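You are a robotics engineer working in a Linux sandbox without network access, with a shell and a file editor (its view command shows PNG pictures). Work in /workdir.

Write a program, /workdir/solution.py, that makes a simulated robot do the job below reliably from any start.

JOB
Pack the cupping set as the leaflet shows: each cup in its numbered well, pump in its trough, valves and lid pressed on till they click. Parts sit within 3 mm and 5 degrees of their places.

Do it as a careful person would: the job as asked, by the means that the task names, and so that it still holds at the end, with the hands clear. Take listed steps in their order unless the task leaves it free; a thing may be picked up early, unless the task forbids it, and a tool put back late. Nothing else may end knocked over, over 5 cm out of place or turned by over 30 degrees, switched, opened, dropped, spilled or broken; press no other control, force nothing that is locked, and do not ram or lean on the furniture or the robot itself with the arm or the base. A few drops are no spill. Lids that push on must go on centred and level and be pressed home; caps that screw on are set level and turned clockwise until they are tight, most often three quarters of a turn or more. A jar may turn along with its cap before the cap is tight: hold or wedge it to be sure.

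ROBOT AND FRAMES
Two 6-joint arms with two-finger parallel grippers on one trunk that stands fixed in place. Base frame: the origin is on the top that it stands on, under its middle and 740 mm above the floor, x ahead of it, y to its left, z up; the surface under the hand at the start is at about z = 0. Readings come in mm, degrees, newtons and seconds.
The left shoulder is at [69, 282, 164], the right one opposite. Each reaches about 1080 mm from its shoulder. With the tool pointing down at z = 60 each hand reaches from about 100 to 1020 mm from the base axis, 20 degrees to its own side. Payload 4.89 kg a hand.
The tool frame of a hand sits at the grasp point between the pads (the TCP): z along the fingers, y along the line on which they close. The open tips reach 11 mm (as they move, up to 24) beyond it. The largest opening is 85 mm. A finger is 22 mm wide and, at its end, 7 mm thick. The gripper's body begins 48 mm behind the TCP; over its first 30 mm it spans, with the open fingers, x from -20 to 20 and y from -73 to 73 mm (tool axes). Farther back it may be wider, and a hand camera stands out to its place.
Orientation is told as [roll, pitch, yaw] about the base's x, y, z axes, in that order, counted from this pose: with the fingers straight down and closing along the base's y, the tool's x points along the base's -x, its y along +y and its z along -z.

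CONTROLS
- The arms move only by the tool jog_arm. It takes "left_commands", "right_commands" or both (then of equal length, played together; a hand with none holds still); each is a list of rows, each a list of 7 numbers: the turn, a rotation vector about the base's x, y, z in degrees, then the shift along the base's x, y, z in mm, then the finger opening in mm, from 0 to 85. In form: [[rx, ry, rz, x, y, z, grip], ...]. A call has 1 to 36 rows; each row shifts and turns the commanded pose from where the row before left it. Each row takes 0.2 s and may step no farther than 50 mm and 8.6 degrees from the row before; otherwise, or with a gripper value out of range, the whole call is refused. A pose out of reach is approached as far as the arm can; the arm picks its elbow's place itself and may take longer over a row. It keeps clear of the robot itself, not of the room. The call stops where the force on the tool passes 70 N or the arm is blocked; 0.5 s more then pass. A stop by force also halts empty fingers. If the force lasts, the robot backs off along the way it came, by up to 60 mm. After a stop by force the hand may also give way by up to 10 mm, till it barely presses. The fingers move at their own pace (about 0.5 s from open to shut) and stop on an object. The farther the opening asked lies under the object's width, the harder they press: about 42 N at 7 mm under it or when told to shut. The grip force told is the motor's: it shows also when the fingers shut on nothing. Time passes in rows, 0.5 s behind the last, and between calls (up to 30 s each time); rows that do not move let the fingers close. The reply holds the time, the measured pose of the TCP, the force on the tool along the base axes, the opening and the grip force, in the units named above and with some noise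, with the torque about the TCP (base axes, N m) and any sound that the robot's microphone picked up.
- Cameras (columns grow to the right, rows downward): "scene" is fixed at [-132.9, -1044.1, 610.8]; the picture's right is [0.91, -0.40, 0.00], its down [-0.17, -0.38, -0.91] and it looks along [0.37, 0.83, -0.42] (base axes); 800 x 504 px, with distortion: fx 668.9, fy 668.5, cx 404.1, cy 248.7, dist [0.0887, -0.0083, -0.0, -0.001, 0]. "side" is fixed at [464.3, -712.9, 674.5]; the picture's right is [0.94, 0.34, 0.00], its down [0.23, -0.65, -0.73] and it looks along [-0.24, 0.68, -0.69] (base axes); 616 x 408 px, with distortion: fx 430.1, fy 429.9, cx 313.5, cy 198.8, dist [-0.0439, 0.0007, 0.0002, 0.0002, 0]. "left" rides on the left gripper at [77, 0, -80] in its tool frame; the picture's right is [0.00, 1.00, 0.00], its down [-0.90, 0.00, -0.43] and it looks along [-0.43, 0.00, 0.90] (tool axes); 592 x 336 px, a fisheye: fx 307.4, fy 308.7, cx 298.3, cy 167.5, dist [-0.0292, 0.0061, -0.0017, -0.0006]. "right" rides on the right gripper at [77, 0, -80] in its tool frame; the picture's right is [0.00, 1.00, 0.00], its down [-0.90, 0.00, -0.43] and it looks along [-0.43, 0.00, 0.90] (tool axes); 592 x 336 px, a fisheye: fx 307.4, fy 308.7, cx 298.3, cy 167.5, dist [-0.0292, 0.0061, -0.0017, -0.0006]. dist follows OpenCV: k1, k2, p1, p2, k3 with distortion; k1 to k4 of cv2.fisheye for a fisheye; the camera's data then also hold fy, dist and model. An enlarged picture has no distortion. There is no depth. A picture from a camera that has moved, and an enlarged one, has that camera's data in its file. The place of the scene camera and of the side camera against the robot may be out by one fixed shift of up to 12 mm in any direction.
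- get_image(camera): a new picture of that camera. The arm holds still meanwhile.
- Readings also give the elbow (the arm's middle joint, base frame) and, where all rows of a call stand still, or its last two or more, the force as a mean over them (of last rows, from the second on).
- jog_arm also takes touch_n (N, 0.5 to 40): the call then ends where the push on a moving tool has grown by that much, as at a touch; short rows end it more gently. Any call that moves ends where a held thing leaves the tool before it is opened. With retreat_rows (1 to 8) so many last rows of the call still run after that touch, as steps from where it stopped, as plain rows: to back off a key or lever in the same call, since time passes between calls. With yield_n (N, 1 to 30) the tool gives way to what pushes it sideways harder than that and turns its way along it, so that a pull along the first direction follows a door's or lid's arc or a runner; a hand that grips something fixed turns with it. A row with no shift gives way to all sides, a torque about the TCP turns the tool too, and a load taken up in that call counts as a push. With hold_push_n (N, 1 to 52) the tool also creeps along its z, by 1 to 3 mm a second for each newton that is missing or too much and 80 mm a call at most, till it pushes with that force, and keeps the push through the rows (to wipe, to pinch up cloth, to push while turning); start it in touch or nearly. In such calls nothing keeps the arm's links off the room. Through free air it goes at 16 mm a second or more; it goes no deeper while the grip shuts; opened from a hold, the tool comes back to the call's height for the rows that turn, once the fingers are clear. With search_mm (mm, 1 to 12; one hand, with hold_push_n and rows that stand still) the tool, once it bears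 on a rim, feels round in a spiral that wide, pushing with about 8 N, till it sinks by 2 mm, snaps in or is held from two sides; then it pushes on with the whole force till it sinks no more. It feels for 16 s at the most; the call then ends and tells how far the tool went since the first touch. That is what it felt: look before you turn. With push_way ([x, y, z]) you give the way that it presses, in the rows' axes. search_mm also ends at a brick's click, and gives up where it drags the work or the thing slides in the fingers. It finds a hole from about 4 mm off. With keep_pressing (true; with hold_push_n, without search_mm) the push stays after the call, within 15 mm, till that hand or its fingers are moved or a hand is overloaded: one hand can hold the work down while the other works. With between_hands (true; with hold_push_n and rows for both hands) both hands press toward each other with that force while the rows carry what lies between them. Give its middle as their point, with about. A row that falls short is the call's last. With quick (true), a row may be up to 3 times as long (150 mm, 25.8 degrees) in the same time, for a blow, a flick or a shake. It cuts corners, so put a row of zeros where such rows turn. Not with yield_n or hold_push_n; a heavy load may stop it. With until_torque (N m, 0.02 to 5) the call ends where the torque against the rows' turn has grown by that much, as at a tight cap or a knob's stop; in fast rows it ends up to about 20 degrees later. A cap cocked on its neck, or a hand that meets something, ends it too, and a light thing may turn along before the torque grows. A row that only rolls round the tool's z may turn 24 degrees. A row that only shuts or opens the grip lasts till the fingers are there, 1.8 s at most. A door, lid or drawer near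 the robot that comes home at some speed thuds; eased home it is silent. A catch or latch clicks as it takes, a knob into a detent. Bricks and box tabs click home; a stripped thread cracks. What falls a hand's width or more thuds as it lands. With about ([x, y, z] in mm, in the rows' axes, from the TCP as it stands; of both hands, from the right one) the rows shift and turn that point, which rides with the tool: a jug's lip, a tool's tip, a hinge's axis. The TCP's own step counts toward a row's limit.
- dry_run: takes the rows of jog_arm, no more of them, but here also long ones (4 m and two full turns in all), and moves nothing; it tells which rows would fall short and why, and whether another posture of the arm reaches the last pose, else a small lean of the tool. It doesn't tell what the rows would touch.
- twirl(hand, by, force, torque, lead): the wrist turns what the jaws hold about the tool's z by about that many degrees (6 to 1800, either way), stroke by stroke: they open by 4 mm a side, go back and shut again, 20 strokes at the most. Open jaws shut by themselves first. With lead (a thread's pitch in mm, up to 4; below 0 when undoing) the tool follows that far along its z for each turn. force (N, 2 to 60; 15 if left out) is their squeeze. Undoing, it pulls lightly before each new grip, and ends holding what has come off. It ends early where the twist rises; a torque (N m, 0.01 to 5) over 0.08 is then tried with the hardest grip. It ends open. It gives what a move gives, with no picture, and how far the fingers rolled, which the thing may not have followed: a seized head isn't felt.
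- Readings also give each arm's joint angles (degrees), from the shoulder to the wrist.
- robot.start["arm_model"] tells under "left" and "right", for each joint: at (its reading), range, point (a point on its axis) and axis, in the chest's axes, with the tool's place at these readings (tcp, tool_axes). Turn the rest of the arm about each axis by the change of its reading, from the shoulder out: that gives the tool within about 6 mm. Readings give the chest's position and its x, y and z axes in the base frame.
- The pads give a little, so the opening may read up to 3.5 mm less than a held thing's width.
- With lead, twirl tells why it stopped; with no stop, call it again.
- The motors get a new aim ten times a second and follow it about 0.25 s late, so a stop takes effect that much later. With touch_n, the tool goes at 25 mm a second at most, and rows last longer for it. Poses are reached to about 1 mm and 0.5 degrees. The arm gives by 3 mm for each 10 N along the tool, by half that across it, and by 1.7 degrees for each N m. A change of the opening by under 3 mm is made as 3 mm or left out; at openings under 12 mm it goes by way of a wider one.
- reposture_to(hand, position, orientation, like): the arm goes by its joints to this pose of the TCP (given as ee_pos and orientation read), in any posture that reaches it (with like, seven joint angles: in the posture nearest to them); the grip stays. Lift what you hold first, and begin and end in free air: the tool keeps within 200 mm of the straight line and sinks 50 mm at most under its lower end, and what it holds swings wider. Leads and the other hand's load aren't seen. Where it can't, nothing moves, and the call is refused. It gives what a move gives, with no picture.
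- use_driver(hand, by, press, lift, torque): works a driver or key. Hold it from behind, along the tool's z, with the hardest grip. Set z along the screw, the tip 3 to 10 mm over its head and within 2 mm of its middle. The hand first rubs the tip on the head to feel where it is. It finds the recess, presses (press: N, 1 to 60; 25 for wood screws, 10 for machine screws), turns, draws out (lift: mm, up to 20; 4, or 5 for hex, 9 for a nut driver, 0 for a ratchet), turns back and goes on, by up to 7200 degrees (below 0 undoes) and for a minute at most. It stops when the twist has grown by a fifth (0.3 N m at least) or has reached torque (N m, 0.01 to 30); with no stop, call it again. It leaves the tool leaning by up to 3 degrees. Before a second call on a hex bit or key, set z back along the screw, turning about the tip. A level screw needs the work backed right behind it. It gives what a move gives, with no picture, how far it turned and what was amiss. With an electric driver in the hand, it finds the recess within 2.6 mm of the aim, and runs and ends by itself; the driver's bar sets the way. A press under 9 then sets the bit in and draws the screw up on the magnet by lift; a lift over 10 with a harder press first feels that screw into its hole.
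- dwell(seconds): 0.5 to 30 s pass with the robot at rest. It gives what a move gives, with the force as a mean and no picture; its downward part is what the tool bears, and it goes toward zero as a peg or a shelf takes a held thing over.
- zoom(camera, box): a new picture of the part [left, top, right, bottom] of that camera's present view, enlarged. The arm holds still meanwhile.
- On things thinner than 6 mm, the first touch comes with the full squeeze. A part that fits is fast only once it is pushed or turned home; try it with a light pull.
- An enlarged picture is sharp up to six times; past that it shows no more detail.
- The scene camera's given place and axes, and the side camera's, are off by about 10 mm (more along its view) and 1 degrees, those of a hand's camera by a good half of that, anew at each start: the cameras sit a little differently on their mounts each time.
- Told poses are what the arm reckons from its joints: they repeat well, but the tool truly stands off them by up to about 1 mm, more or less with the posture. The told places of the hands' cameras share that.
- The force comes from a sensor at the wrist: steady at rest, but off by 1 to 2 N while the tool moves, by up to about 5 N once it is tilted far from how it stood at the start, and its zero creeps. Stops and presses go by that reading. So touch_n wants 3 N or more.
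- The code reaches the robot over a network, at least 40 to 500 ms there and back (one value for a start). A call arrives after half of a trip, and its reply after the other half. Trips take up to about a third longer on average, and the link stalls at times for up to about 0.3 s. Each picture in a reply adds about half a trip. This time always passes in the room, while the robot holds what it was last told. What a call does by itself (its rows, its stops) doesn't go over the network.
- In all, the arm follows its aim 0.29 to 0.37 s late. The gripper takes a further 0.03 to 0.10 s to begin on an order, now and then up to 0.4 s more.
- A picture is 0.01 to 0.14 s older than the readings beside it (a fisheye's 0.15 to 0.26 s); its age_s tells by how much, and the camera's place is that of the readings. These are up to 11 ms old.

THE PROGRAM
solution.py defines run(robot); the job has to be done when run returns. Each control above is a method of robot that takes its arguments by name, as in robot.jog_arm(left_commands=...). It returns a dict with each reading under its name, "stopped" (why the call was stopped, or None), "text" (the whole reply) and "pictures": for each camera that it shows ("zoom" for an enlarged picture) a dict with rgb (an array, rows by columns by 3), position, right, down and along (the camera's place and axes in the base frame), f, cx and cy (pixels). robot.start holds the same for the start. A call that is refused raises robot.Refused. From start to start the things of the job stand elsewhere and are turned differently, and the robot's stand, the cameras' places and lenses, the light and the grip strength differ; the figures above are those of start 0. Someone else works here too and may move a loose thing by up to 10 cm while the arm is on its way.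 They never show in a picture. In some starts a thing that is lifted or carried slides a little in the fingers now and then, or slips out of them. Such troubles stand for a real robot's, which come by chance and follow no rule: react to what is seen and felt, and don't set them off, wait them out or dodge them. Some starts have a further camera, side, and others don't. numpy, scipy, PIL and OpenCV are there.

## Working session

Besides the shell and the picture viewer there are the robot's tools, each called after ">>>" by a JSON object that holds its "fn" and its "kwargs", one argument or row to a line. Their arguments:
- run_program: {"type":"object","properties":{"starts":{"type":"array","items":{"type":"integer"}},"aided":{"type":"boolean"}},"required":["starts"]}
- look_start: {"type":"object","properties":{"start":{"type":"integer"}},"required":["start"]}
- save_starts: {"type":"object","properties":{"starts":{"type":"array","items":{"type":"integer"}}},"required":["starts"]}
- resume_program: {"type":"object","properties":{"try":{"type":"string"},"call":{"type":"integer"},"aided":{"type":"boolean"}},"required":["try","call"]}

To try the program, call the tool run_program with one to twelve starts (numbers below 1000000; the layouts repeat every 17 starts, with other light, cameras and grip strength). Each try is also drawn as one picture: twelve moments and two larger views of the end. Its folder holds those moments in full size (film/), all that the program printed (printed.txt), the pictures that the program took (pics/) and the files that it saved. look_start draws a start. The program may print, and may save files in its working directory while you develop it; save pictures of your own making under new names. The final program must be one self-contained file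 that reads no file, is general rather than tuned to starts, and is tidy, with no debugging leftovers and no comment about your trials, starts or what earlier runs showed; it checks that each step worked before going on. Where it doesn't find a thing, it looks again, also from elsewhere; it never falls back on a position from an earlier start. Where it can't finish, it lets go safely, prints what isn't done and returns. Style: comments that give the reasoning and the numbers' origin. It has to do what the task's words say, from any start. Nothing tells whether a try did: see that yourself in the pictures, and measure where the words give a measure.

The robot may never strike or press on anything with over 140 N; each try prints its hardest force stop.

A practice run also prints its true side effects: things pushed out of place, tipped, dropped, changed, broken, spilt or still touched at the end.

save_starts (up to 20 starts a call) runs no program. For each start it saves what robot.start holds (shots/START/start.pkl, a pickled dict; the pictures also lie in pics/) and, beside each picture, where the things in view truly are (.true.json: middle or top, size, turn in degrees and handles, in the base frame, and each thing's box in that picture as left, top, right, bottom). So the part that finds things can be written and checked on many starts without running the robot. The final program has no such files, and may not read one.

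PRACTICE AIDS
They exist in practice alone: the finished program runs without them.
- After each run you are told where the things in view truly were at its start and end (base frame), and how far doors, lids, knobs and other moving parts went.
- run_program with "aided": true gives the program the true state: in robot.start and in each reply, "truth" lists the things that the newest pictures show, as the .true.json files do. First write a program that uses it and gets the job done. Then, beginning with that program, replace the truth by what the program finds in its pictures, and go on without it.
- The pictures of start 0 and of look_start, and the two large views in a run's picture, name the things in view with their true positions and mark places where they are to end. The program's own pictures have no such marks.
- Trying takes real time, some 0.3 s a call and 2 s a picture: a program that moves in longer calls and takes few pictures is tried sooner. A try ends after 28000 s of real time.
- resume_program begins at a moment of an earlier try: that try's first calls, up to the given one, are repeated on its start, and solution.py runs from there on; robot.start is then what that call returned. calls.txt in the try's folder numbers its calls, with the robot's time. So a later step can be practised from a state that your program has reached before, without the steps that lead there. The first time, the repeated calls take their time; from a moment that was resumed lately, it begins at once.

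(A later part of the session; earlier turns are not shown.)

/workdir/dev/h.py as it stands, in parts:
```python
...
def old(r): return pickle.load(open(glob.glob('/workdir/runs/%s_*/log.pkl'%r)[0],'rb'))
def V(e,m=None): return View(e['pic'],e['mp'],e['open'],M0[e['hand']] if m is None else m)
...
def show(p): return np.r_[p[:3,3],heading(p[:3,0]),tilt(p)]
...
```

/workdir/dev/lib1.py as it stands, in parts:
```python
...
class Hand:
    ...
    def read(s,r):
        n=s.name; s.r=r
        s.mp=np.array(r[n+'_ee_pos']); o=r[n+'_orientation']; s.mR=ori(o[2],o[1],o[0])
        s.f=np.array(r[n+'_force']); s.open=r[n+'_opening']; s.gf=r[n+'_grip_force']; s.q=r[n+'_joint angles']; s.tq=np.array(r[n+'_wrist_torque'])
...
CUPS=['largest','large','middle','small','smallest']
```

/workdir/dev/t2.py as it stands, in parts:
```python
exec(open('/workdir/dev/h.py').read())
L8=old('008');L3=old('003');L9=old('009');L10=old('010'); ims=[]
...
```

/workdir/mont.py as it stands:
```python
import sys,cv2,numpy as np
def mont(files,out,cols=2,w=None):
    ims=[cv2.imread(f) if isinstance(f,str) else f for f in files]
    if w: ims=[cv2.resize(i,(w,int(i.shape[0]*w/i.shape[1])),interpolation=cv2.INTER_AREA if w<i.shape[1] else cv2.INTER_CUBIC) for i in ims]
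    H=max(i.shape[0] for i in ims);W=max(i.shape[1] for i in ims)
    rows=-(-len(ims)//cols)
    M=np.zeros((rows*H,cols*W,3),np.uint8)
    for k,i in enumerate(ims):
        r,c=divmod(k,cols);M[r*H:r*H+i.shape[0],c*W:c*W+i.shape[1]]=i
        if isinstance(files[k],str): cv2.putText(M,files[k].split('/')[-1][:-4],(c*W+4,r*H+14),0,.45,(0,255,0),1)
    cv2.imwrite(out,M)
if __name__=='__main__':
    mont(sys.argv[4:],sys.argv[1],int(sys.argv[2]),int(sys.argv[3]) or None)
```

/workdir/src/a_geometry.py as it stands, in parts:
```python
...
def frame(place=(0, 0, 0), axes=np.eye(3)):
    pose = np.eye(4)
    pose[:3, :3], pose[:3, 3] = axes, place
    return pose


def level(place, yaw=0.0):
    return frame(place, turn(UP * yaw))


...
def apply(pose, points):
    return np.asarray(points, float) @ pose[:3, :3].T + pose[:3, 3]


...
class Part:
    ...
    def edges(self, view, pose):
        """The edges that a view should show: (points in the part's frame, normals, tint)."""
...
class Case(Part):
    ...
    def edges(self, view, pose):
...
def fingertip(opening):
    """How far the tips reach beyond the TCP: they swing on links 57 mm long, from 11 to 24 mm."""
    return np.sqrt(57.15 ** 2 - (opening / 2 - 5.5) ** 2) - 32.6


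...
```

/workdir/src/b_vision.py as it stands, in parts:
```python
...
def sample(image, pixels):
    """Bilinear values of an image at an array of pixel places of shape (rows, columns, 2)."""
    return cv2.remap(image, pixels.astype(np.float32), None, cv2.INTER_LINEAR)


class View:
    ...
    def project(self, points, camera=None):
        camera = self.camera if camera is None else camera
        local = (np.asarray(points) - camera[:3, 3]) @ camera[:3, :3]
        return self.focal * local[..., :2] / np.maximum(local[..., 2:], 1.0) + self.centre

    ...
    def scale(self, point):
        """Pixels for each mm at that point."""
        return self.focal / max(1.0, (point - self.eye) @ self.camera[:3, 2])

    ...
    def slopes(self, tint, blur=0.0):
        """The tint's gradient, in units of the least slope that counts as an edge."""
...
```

View /workdir/view/a.png

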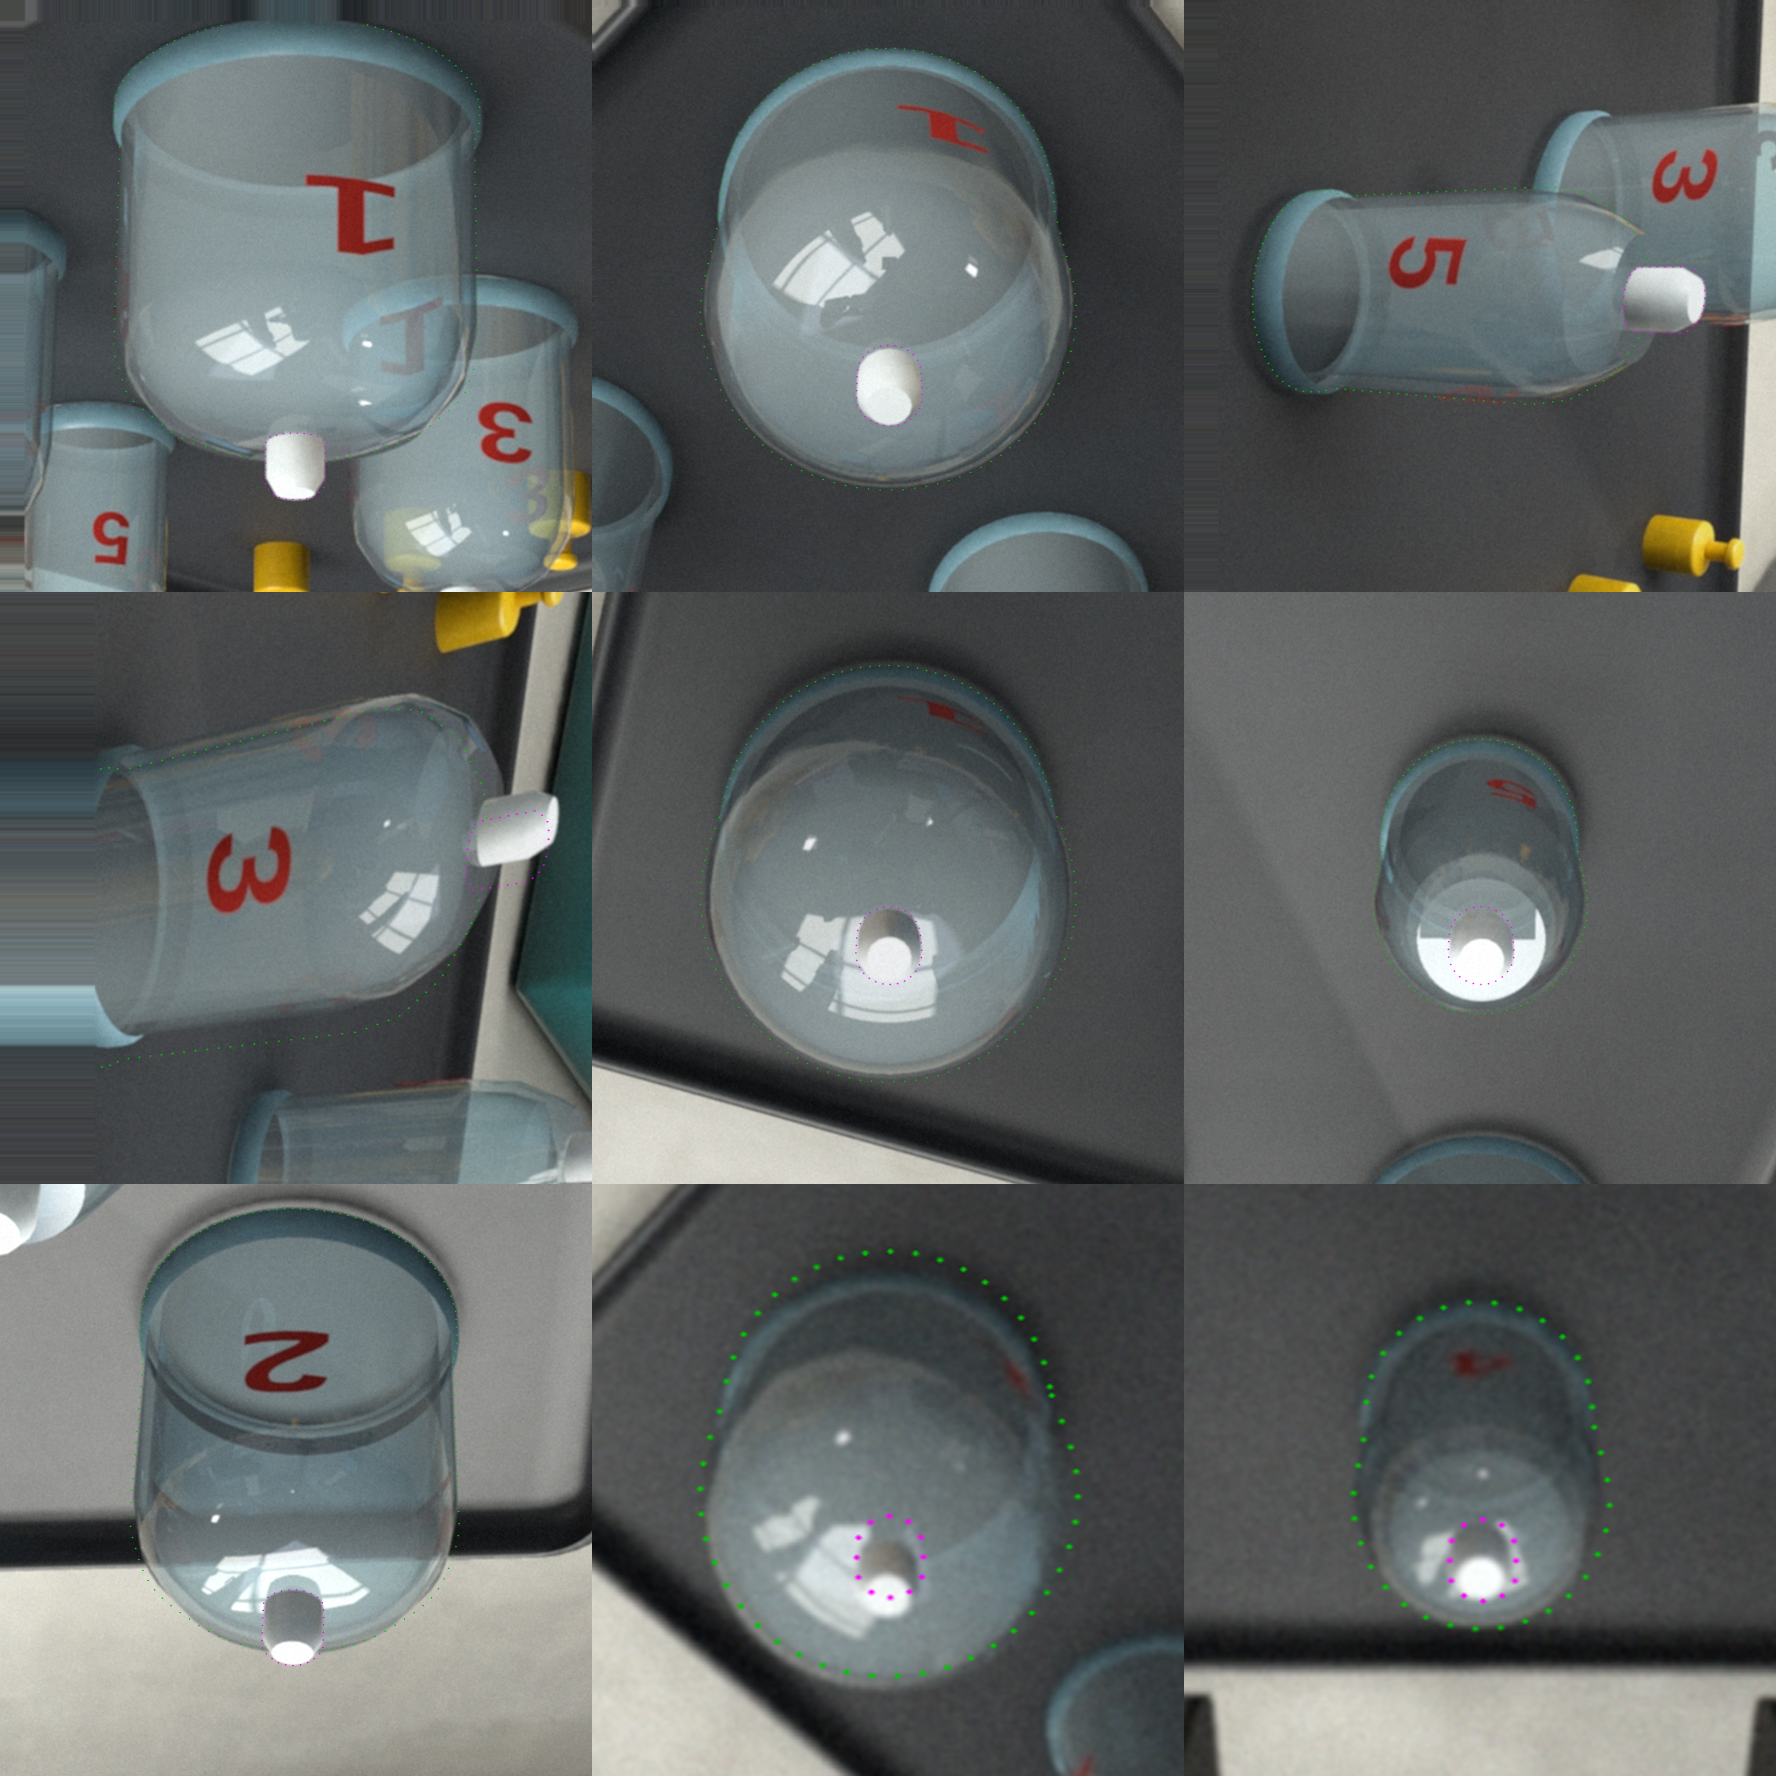

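View /workdir/view/b.png

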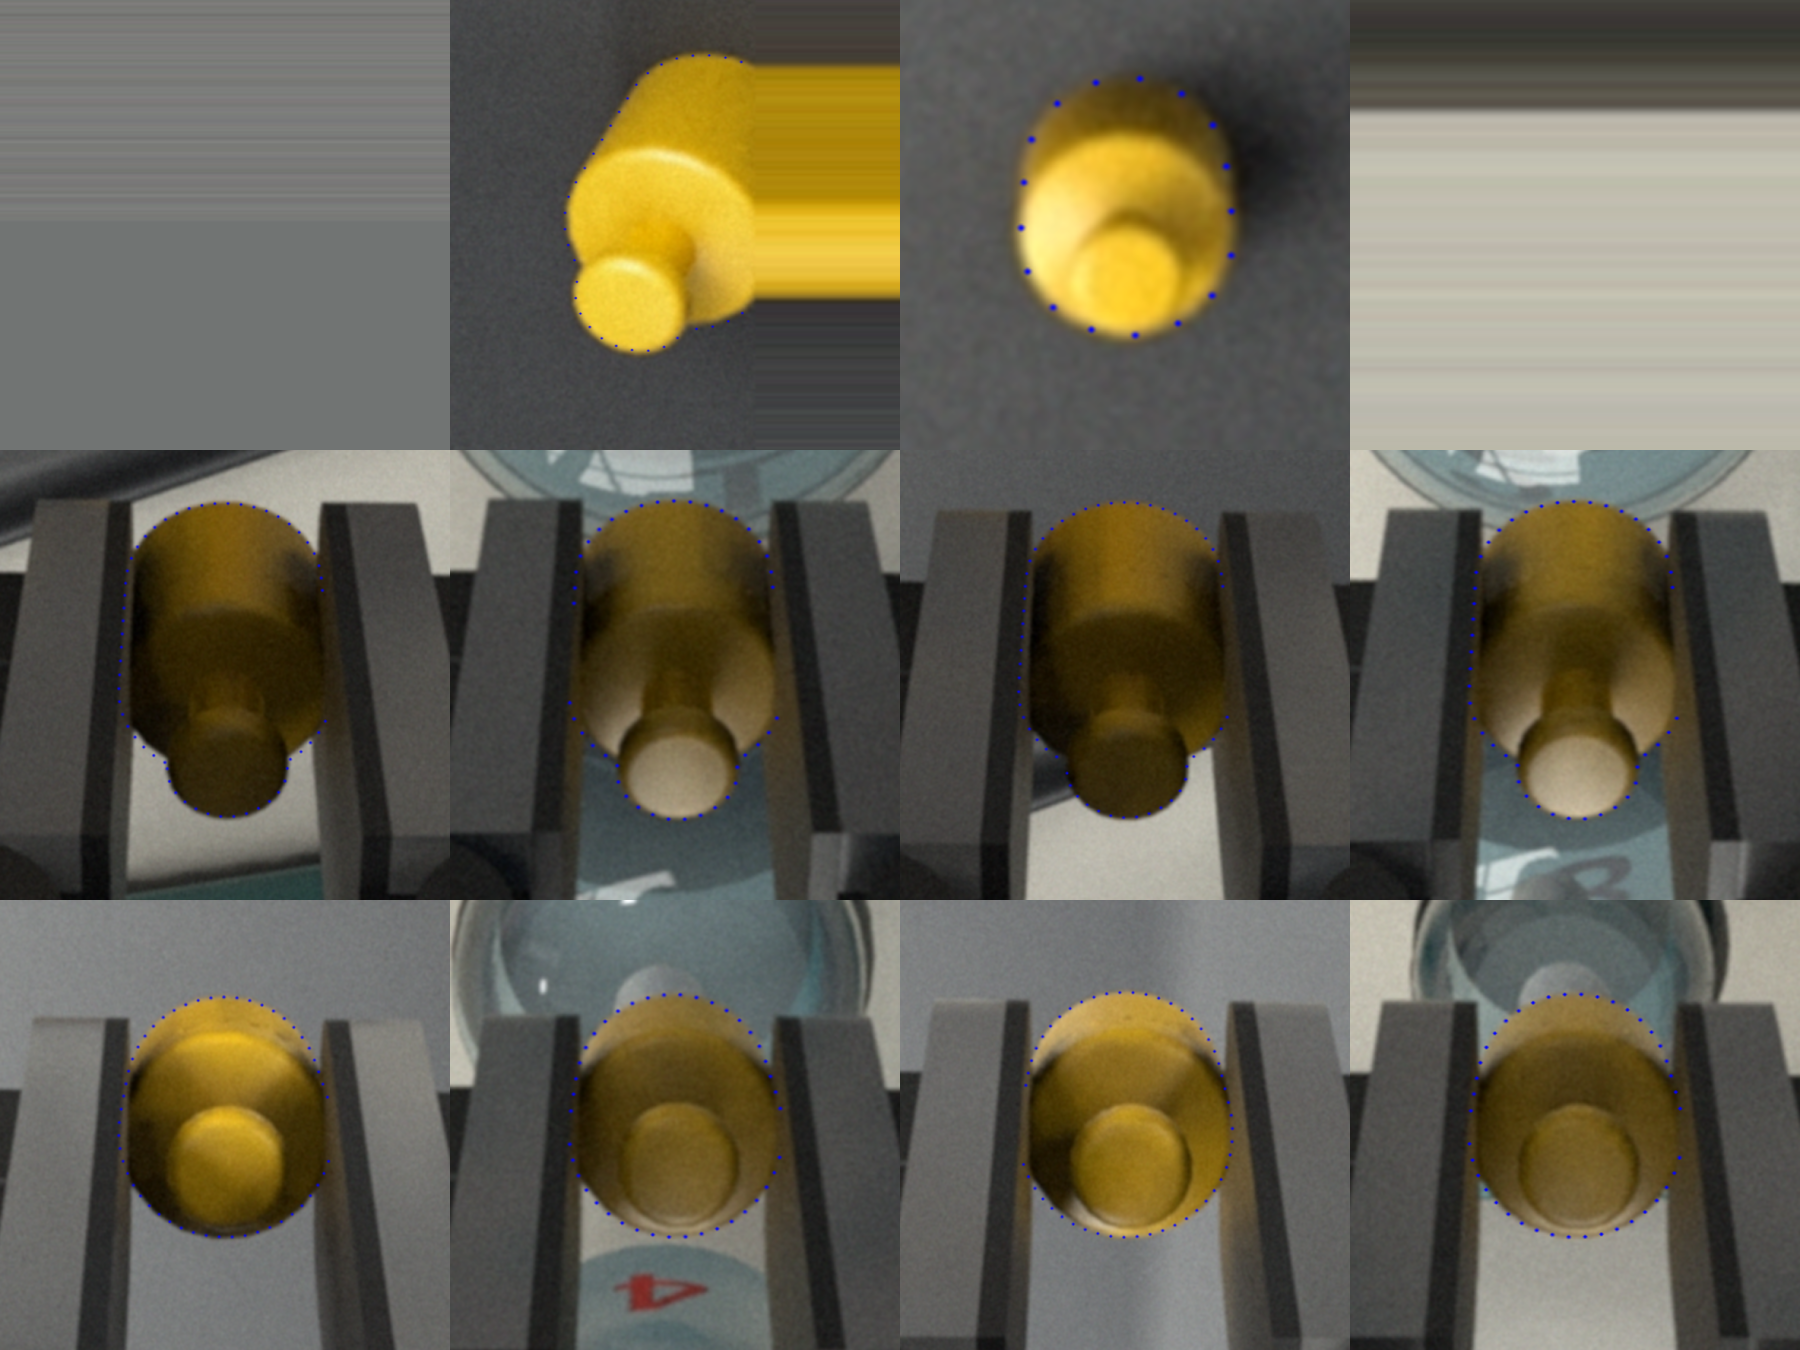

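```bash
cd /workdir && cat > dev/t3.py <<'EOF'
exec(open('/workdir/dev/h.py').read())
L8=old('008');L3=old('003');L9=old('009')
CP=[(387,-381),(433,-228),(316,-323),(415,-306),(349,-229)]
S=np.arange(-4,2.01,.25)
print('                   ',' '.join('%4.1f'%s for s in S))
for e,k in ((L8[0],0),(L8[1],0),(L8[2],4),(L3[1],0),(L3[2],4),(L3[4],1),(L9[0],0),(L9[12],3),(L9[1],0),(L9[13],3),(L9[14],3)):
    v=V(e); p=level([*CP[k],4])
    if e['tag'][:4] in('held','high'): p=frame(apply(v.tool,[0,0,31+fingertip(56-6*k)]))
    s,p=fit([v],CUPS[k],p,[1,1,.3,.1,.1,.01]); print(e['tag'],k,show(p),'scale %.1f'%v.scale(p[:3,3]))
    for j,(pts,n,t) in enumerate(CUPS[k].edges(v,p)):
        for nm,m in (('ring',pts[:,2]<5),('wall',(pts[:,2]>5)&(pts[:,2]<41.9)),('dome',(pts[:,2]>=41.9)&(j==1)),('nip',np.full(len(pts),j==2))):
            if m.sum()<4 or (j==0)!=(nm=='ring'): continue
            W=apply(p,pts[m]); sc=np.array([v.scale(w) for w in W])
            px=v.project(W)[:,None]+S[None,:,None]*sc[:,None,None]*n[m][:,None]
            for tint in (('glass','plain') if nm!='nip' else ('plain',)):
                g=-(sample(v.slopes(tint),px)*n[m][:,None]).sum(-1)
                print('   %4s %5s %3d   '%(nm,tint,m.sum()),' '.join('%4.1f'%x for x in np.median(abs(g) if tint=='plain' else g,0)))
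EOF
python3 dev/t3.py
```

```text
                    -4.0 -3.8 -3.5 -3.2 -3.0 -2.8 -2.5 -2.2 -2.0 -1.8 -1.5 -1.2 -1.0 -0.8 -0.5 -0.2  0.0  0.2  0.5  0.8  1.0  1.2  1.5  1.8  2.0
largest suction cup 0 [ 386.34 -380.75    4.08    0.      0.05] scale 6.5
   ring glass  45    -0.2 -0.1  0.0  0.3  0.4  0.5  0.5  0.5  0.5  0.5  0.5  0.6  0.7  1.0  2.0  3.2  3.4  3.2  2.4  1.1  0.3  0.1  0.0  0.1  0.0
   ring plain  45     1.0  1.1  1.1  1.0  1.1  1.1  1.3  1.5  1.6  1.5  1.5  1.4  1.4  1.3  1.5  2.1  3.4  1.1  1.4  0.8  0.4  0.3  0.2  0.2  0.2
   wall glass  34     0.3  0.1 -0.1 -0.3 -0.1  0.2  0.6  0.4 -0.2 -0.2 -0.2  0.2  0.5  0.5  0.4  0.2  0.2  0.1 -0.0  0.1  0.0 -0.0 -0.0  0.1  0.1
   wall plain  34     0.9  1.1  1.3  1.5  1.4  1.3  1.5  2.4  1.8  0.7  0.8  1.3  2.2  2.1  1.8  2.0  1.2  0.4  0.2  0.3  0.2  0.2  0.2  0.2  0.1
   dome glass  34     0.4  0.5  0.5  0.5  0.6  0.5  0.5  0.5  0.4  0.4  0.0 -0.2 -0.6 -0.0 -0.2 -0.4 -0.5 -0.5 -0.3 -0.2 -0.2 -0.2 -0.2 -0.1 -0.0
   dome plain  34     0.7  0.7  1.1  1.7  1.2  1.0  1.3  1.3  1.3  0.9  1.6  1.4  2.7  2.4  2.5  1.8  2.5  1.8  1.5  1.3  0.4  0.4  0.3  0.3  0.2
    nip plain  32     1.0  0.9  0.9  0.9  0.6  0.6  0.4  0.6  0.6  0.7  0.7  0.9  0.6  1.0  3.0 13.3 12.8  5.4  1.0  0.2  0.2  0.3  0.2  0.3  0.3
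largest suction cup 0 [ 386.88 -381.32    4.23    0.      0.05] scale 5.7
   ring glass  56    -0.1 -0.4 -0.6 -0.8 -1.6 -3.4 -5.7 -3.7 -1.8 -1.1 -0.9  0.4  1.1  2.2  3.4  5.2  6.0  5.0  3.2  1.5  0.5  0.1  0.1  0.1  0.1
   ring plain  56     0.3  0.6  2.2  2.5  1.4  1.2  1.5  0.7  1.3  1.7  1.8  1.8  2.3  2.8  3.4  5.1  6.5  4.5  1.1  0.4  0.3  0.3  0.2  0.3  0.3
   wall glass  14     0.3  0.2  0.4  0.5  0.2  0.0 -0.4 -0.8 -1.6 -1.0 -0.7 -0.5  0.5  0.8  0.5 -0.2 -0.0 -0.0  0.1  0.1  0.1  0.2  0.2  0.1  0.3
   wall plain  14     0.4  0.9  1.0  1.2  1.2  1.3  3.2  4.1  4.2  2.9  2.0  1.8  1.2  1.4  2.7  4.5  2.6  0.3  0.3  0.2  0.2  0.3  0.3  0.1  0.2
   dome glass  53     1.5  1.4  1.0  0.7  0.3 -0.1 -0.4 -0.4  0.1  0.9  1.4  0.9 -0.3 -0.9 -0.7 -0.3 -0.0  0.0  0.0 -0.0 -0.0 -0.0  0.0 -0.0  0.0
   dome plain  53     0.7  0.6  0.9  2.0  2.1  1.8  2.4  2.4  2.1  1.5  2.6  1.6  4.6  4.2  1.0  0.2  0.2  0.2  0.2  0.2  0.2  0.2  0.2  0.2  0.2
    nip plain  34     0.4  0.2  0.3  0.3  0.3  0.2  0.3  0.3  0.4  0.6  0.6  1.3  2.2  2.2  2.2  2.6  1.9  0.6  0.3  0.3  0.3  0.4  0.2  0.3  0.3
smallest suction cup 4 [ 349.15 -229.26    3.96   -0.      0.04] scale 5.2
   ring glass  39    -1.0 -0.5 -0.0  0.3  0.5  0.5  0.3  0.6  0.5  0.6  0.7  0.7  1.0  1.5  2.7  4.5  5.2  4.5  3.8  1.7  0.5 -0.1 -0.2 -0.1  0.1
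   ring plain  39     1.1  1.0  1.1  1.1  1.2  1.4  1.3  1.4  1.5  1.6  1.6  1.5  1.4  1.3  1.4  2.2  2.8  2.1  1.1  0.7  0.5  0.6  0.4  0.3  0.4
   wall glass  43     0.2  0.2  0.3  0.4  0.6  0.8  0.9  0.7  0.6  0.3  0.2  0.3  0.4  0.8  1.2  1.3  1.0  0.7  0.4  0.2  0.1  0.0  0.0 -0.0 -0.0
   wall plain  43     0.6  0.7  0.7  1.0  1.1  0.6  1.7  2.7  1.4  0.6  0.6  1.0  1.4  2.1  2.4  1.7  1.0  0.4  0.2  0.3  0.2  0.2  0.1  0.2  0.3
   dome glass  30     0.2  0.3  0.3  0.3  0.4  0.7  0.9  1.2  1.1  0.7  0.4 -0.0 -0.0  0.1 -0.1 -0.2 -0.1  0.1 -0.1 -0.2 -0.0 -0.0 -0.1  0.0  0.1
   dome plain  30     0.7  0.6  0.9  0.8  0.9  0.7  1.1  1.2  1.2  1.4  1.9  2.2  1.8  2.1  2.2  1.3  0.5  0.4  0.5  0.3  0.5  0.4  0.3  0.3  0.4
    nip plain  33     1.6  1.7  2.0  1.5  1.3  1.2  1.4  0.8  0.8  0.5  0.5  0.5  0.5  0.7  2.8  9.5  9.0  3.9  0.5  0.3  0.4  0.4  0.3  0.5  0.5
largest suction cup 0 [ 387.11 -381.29    4.06    0.      0.01] scale 5.4
   ring glass  50    -0.5 -0.5 -0.5 -0.5 -0.5 -0.6 -1.0 -1.7 -3.1 -3.0 -3.0 -2.1 -0.5  1.1  2.7  4.3  5.3  4.6  2.9  1.1  0.2 -0.0  0.0  0.0  0.1
   ring plain  50     0.3  1.4  2.9  2.8  1.4  0.4  0.4  0.5  1.0  1.4  1.4  1.2  1.3  1.4  1.5  1.2  0.9  1.0  1.7  1.6  1.2  0.7  0.5  0.8  0.8
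   dome glass  66     0.3  0.4  0.6  0.9  1.2  1.4  1.5  1.2  0.6  0.7 -0.5 -0.9 -0.2  0.4  0.4  0.2  0.1  0.0 -0.0  0.0 -0.0 -0.1 -0.1 -0.0 -0.0
   dome plain  66     0.7  0.7  0.7  1.3  1.6  0.8  1.0  1.4  1.4  1.3  4.2  6.8  3.0  2.9  1.8  0.6  0.3  0.2  0.3  0.3  0.3  0.3  0.3  0.2  0.3
    nip plain  31     0.4  0.4  0.4  0.3  0.4  0.4  0.4  0.2  0.3  0.3  0.3  0.4  0.4  0.5  2.2  4.0  2.2  0.8  0.4  0.4  0.5  0.6  0.8  0.7  1.2
smallest suction cup 4 [ 349.26 -228.8     3.79   -0.      0.09] scale 5.4
   ring glass  44    -0.3 -0.4 -0.7 -0.9 -1.1 -1.2 -2.0 -3.7 -3.7 -2.6 -2.5 -1.2  0.8  2.3  4.2  6.0  6.6  5.5  3.3  1.5  0.5  0.2  0.2  0.1  0.0
   ring plain  44     0.3  0.9  2.2  2.6  1.4  0.4  0.3  0.3  0.7  1.0  1.2  1.2  1.5  1.7  1.8  1.1  0.9  1.2  2.0  1.6  1.3  1.0  0.6  1.2  1.2
   wall glass   9    -0.6 -0.5 -0.2 -0.5 -0.2 -0.1  0.2  0.1  0.4  0.3  0.5  1.8  1.5  2.0  1.9  1.6  1.4  0.7  0.3  0.1  0.2  0.2  0.0  0.0 -0.0
   wall plain   9     0.7  0.4  0.5  0.6  0.6  0.9  1.3  1.2  1.5  1.3  2.2  2.4  1.1  0.9  3.6  3.1  1.5  0.6  0.5  0.3  0.4  0.4  0.4  0.3  0.4
   dome glass  51    -0.1 -0.2 -0.1 -0.1  0.1  0.0  0.3  0.1  0.2  0.5  0.6  1.2  1.6  1.7  1.3  1.0  0.5  0.3  0.0  0.0  0.0 -0.0  0.0  0.0  0.0
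   dome plain  51     0.7  0.5  0.8  1.1  1.6  2.8  2.7  1.8  1.6  1.7  1.5  0.8  1.8  1.9  1.1  1.0  0.3  0.2  0.2  0.2  0.2  0.2  0.2  0.2  0.2
    nip plain  30     0.3  0.2  0.3  0.4  0.6  0.4  0.3  0.3  0.3  0.3  0.3  0.6  0.8  0.5  0.6  1.1  0.7  0.3  0.3  0.2  0.2  0.2  0.3  0.3  0.3
large side 1 [ 433.56 -227.98    4.07    0.      0.01] scale 5.7
   ring glass  62    -1.6 -0.9 -0.6 -0.4  0.1  0.3  0.4  0.5  0.5  0.6  0.7  0.8  1.0  1.4  2.5  4.0  4.7  4.3  2.6  1.2  0.4  0.2  0.0 -0.0  0.0
   ring plain  62     2.5  1.3  1.1  1.1  1.1  0.9  1.0  1.0  0.9  0.9  1.1  1.1  1.0  1.0  0.6  3.2 10.9 10.7  2.7  3.2  4.3  2.8  1.7  1.3  2.1
   wall glass  30     0.3  0.3  0.5  0.5  0.6  0.0 -0.4 -0.5 -0.3 -0.1 -0.0  0.6  1.3  2.0  2.4  2.3  1.7  1.0  0.4  0.1  0.0 -0.0  0.0 -0.1 -0.0
   wall plain  30     0.8  0.7  0.9  1.1  0.9  1.4  2.9  3.6  1.7  1.3  1.2  1.9  1.8  1.9  4.1  9.1  6.0  1.5  0.3  0.2  0.2  0.3  0.2  0.2  0.3
   dome glass  35     0.5  0.9  1.2  1.4  1.3  1.1  1.0  1.0  0.9  1.1  1.4  1.6  1.9  1.9  1.5  1.4  0.7  0.4  0.3  0.3  0.1  0.1 -0.0 -0.1 -0.1
   dome plain  35     0.8  0.9  1.7  1.7  0.7  1.5  1.7  1.9  1.2  1.4  2.3  2.5  2.6  5.8  2.8  1.3  1.1  0.7  0.5  0.4  0.3  0.3  0.2  0.3  0.4
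    nip plain  31     0.6  0.6  0.7  0.5  0.6  0.5  0.4  0.3  0.3  0.3  0.3  0.2  0.3  1.3  3.6  8.6 10.5  2.6  0.7  0.4  0.4  0.5  0.4  0.5  0.4
precup0 0 [ 386.76 -381.61    3.97   -0.      0.01] scale 1.6
   ring glass  19    -2.4 -2.7 -2.6 -2.8 -2.5 -2.2 -1.8 -1.2 -1.1 -0.1  0.8  1.6  2.7  3.4  3.7  4.0  4.2  4.1  3.8  3.5  3.2  2.8  2.4  2.0  1.7
   ring plain  19     2.8  2.9  2.4  1.7  1.1  0.9  1.8  1.9  2.5  3.1  3.5  3.7  3.7  3.3  3.3  2.8  2.4  2.0  1.7  1.5  1.1  1.0  0.8  0.6  0.7
   dome glass  27     2.3  2.6  2.9  3.1  3.3  3.4  3.2  3.2  3.1  3.0  2.9  2.7  2.4  2.1  2.0  1.8  1.6  1.4  1.1  0.9  0.7  0.5  0.4  0.3  0.2
   dome plain  27     1.8  2.2  2.6  2.8  2.8  2.5  2.5  2.7  3.8  4.9  5.1  6.1  6.3  5.8  5.0  3.3  2.9  2.3  1.8  1.4  0.9  0.7  0.6  0.5  0.4
    nip plain  12     2.8  2.2  1.4  1.2  1.2  1.1  1.5  1.6  1.6  1.6  2.4  3.6  4.6  6.8  7.6  7.1  6.7  5.3  3.6  2.7  2.4  2.2  1.6  1.8  1.4
precup3 3 [ 414.66 -305.78    3.99    0.      0.01] scale 1.6
   ring glass  14    -2.6 -2.8 -2.9 -2.9 -2.7 -2.5 -2.1 -1.6 -0.9 -0.1  0.9  1.7  2.6  3.4  4.0  4.4  4.5  4.6  4.6  4.2  3.9  3.4  2.8  2.2  1.7
   ring plain  14     2.2  2.4  2.5  2.1  1.6  1.0  1.1  1.2  1.9  2.1  2.6  2.9  3.0  3.0  3.0  2.8  2.2  1.8  1.5  1.0  0.7  0.6  0.6  0.5  0.8
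   wall glass   4    -0.8 -0.8 -0.7 -0.6 -0.6 -0.5 -0.3 -0.1  0.2  0.5  0.9  1.4  1.9  2.3  2.5  2.4  2.4  2.4  2.3  2.1  1.7  1.4  1.1  0.8  0.6
   wall plain   4     0.6  0.7  0.8  0.5  0.4  0.1  0.4  0.9  1.0  0.9  0.6  0.3  1.0  1.3  1.6  1.8  2.1  2.0  1.8  1.4  1.0  0.8  0.6  0.5  0.4
   dome glass  18     1.1  1.4  1.8  2.1  2.5  2.8  3.2  3.2  2.9  2.6  2.4  2.2  2.0  1.7  1.5  1.4  1.3  1.1  1.0  0.8  0.7  0.6  0.4  0.2  0.1
   dome plain  18     2.9  2.9  3.1  3.2  3.3  3.4  3.2  3.0  3.3  3.3  3.2  4.1  4.3  3.8  3.5  3.0  3.0  2.5  1.8  1.4  1.0  0.7  0.4  0.4  0.4
    nip plain  12     3.7  4.1  3.6  2.9  2.6  2.1  1.7  1.4  2.3  4.4  6.2  6.6  7.6  8.5  7.9  4.7  2.5  4.8  7.2  6.2  6.2  5.5  5.2  4.4  3.6
held0 0 [ 386.79 -380.57   88.53    0.      0.02] scale 3.1
   ring glass  38    -1.3 -1.9 -2.7 -3.5 -4.2 -4.3 -3.8 -3.6 -2.8 -1.9 -0.9  0.4  1.9  3.0  4.2  4.8  5.2  5.2  4.4  3.4  2.3  1.4  0.7  0.3  0.1
   ring plain  38     0.8  1.6  2.5  3.0  2.7  1.8  0.9  0.7  0.5  0.5  0.4  0.5  0.4  0.5  1.6  3.8  5.4  5.1  3.9  1.9  0.7  0.5  0.3  0.3  0.2
   wall glass  15     0.7  0.9  1.1  0.9  0.8  0.4  0.1  0.0  0.2  0.7  1.6  1.9  2.3  2.0  2.5  2.1  1.5  0.6  0.1  0.2  0.1  0.1  0.2  0.1 -0.1
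   wall plain  15     1.6  1.0  1.1  1.4  1.1  2.6  4.5  6.0  4.7  1.9  1.5  1.7  1.2  1.4  0.7  1.7  1.7  3.3  1.8  0.7  0.4  0.2  0.3  0.3  0.3
   dome glass  57     1.4  1.5  1.4  1.5  1.5  1.4  1.4  1.4  1.5  2.0  2.5  2.8  2.7  2.8  2.7  2.2  1.4  0.8  0.4  0.2  0.2  0.1  0.1  0.0  0.0
   dome plain  57     1.3  1.2  1.2  1.2  1.6  0.8  0.6  1.8  1.8  2.1  2.8  2.5  3.5  3.5  3.0  2.5  0.8  0.5  0.4  0.4  0.2  0.3  0.3  0.3  0.4
    nip plain  23     0.6  1.0  0.5  0.3  0.7  0.9  0.9  0.7  0.7  0.9  0.7  0.7  1.1  3.7  6.9  7.9  6.7  2.5  0.9  0.7  0.6  0.5  0.9  1.5  1.4
held3 3 [ 415.21 -306.36   88.66    0.      0.01] scale 3.1
   ring glass  28    -1.1 -1.6 -2.5 -3.5 -4.1 -4.0 -3.6 -2.8 -2.4 -1.9 -0.6  0.8  2.1  3.4  4.7  5.6  6.1  6.1  5.5  4.2  2.9  1.9  1.1  0.6  0.3
   ring plain  28     0.7  1.0  2.0  2.8  2.8  2.2  1.1  0.4  0.4  0.6  0.8  0.7  0.6  0.8  0.9  1.1  1.3  1.3  1.0  0.7  0.5  0.2  0.3  0.3  0.1
   wall glass  17     0.6  0.5  0.3  0.1 -0.1 -0.2 -0.3 -0.3  0.2  0.8  1.8  2.6  3.2  3.8  3.7  3.4  2.9  2.0  1.3  0.8  0.5  0.2  0.1  0.0  0.0
   wall plain  17     1.4  2.0  1.6  2.6  2.6  1.7  2.9  5.6  3.9  0.9  3.2  3.3  1.9  6.2 11.5 13.1  8.1  4.8  2.1  0.7  0.5  0.6  0.8  0.9  1.3
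   dome glass  32     0.8  0.9  0.9  1.1  0.9  0.7  0.6  0.5  1.0  1.1  2.3  2.9  3.1  2.8  2.7  2.4  1.5  0.8  0.5  0.3  0.1  0.1  0.1  0.1  0.1
   dome plain  32     1.3  1.4  1.3  1.5  1.3  2.1  2.4  2.3  3.0  3.5  3.1  2.0  3.6  3.4  3.0  2.5  1.1  0.9  0.6  0.4  0.3  0.3  0.3  0.3  0.4
    nip plain  23     0.6  0.4  0.4  0.4  0.5  0.5  0.5  0.8  0.9  0.7  0.8  0.8  0.9  4.1 11.4 15.8 11.7  4.0  2.3  1.8  1.5  1.5  1.0  0.9  0.5
high3 3 [386.63  37.3   88.56   0.     0.02] scale 2.2
   ring glass  20    -2.4 -2.9 -3.3 -3.9 -4.4 -4.4 -4.1 -3.4 -2.5 -1.5 -0.0  1.1  2.3  3.3  4.1  4.7  5.0  5.2  5.1  4.4  3.6  2.8  2.1  1.4  1.0
   ring plain  20     1.0  1.5  1.6  2.0  1.9  2.3  1.6  1.3  0.6  0.7  0.4  0.8  1.5  2.9  3.6  4.7  5.7  6.0  5.5  4.3  2.9  1.5  1.1  0.8  1.1
   wall glass  11     1.0  1.2  1.3  0.9  0.9  1.0  1.2  1.4  1.6  1.9  2.2  2.6  2.9  3.0  2.9  2.6  2.3  1.9  1.5  1.2  0.8  0.6  0.4  0.4  0.3
   wall plain  11     0.6  0.6  0.8  1.0  0.9  1.1  1.4  2.0  1.7  1.2  1.2  1.5  3.2  4.2  5.6  5.7  5.2  3.6  2.2  1.4  1.0  0.9  0.9  1.0  1.7
   dome glass  23     1.4  1.4  1.2  1.1  1.1  1.2  1.5  1.4  1.8  2.2  2.7  3.0  3.1  3.0  2.9  2.9  2.6  2.1  1.5  1.1  0.7  0.4  0.3  0.2  0.1
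   dome plain  23     1.0  0.9  0.8  1.0  1.5  1.7  1.6  1.5  1.2  2.1  1.7  3.8  3.4  3.5  2.9  2.7  1.9  1.2  1.0  1.2  1.1  0.6  0.5  0.8  0.9
    nip plain  16     1.2  2.0  1.6  1.4  1.0  1.4  2.1  2.3  1.8  1.8  2.0  0.9  2.1  5.4  8.7 10.0  8.0  4.7  2.6  1.1  1.3  1.7  1.6  1.2  1.0
```

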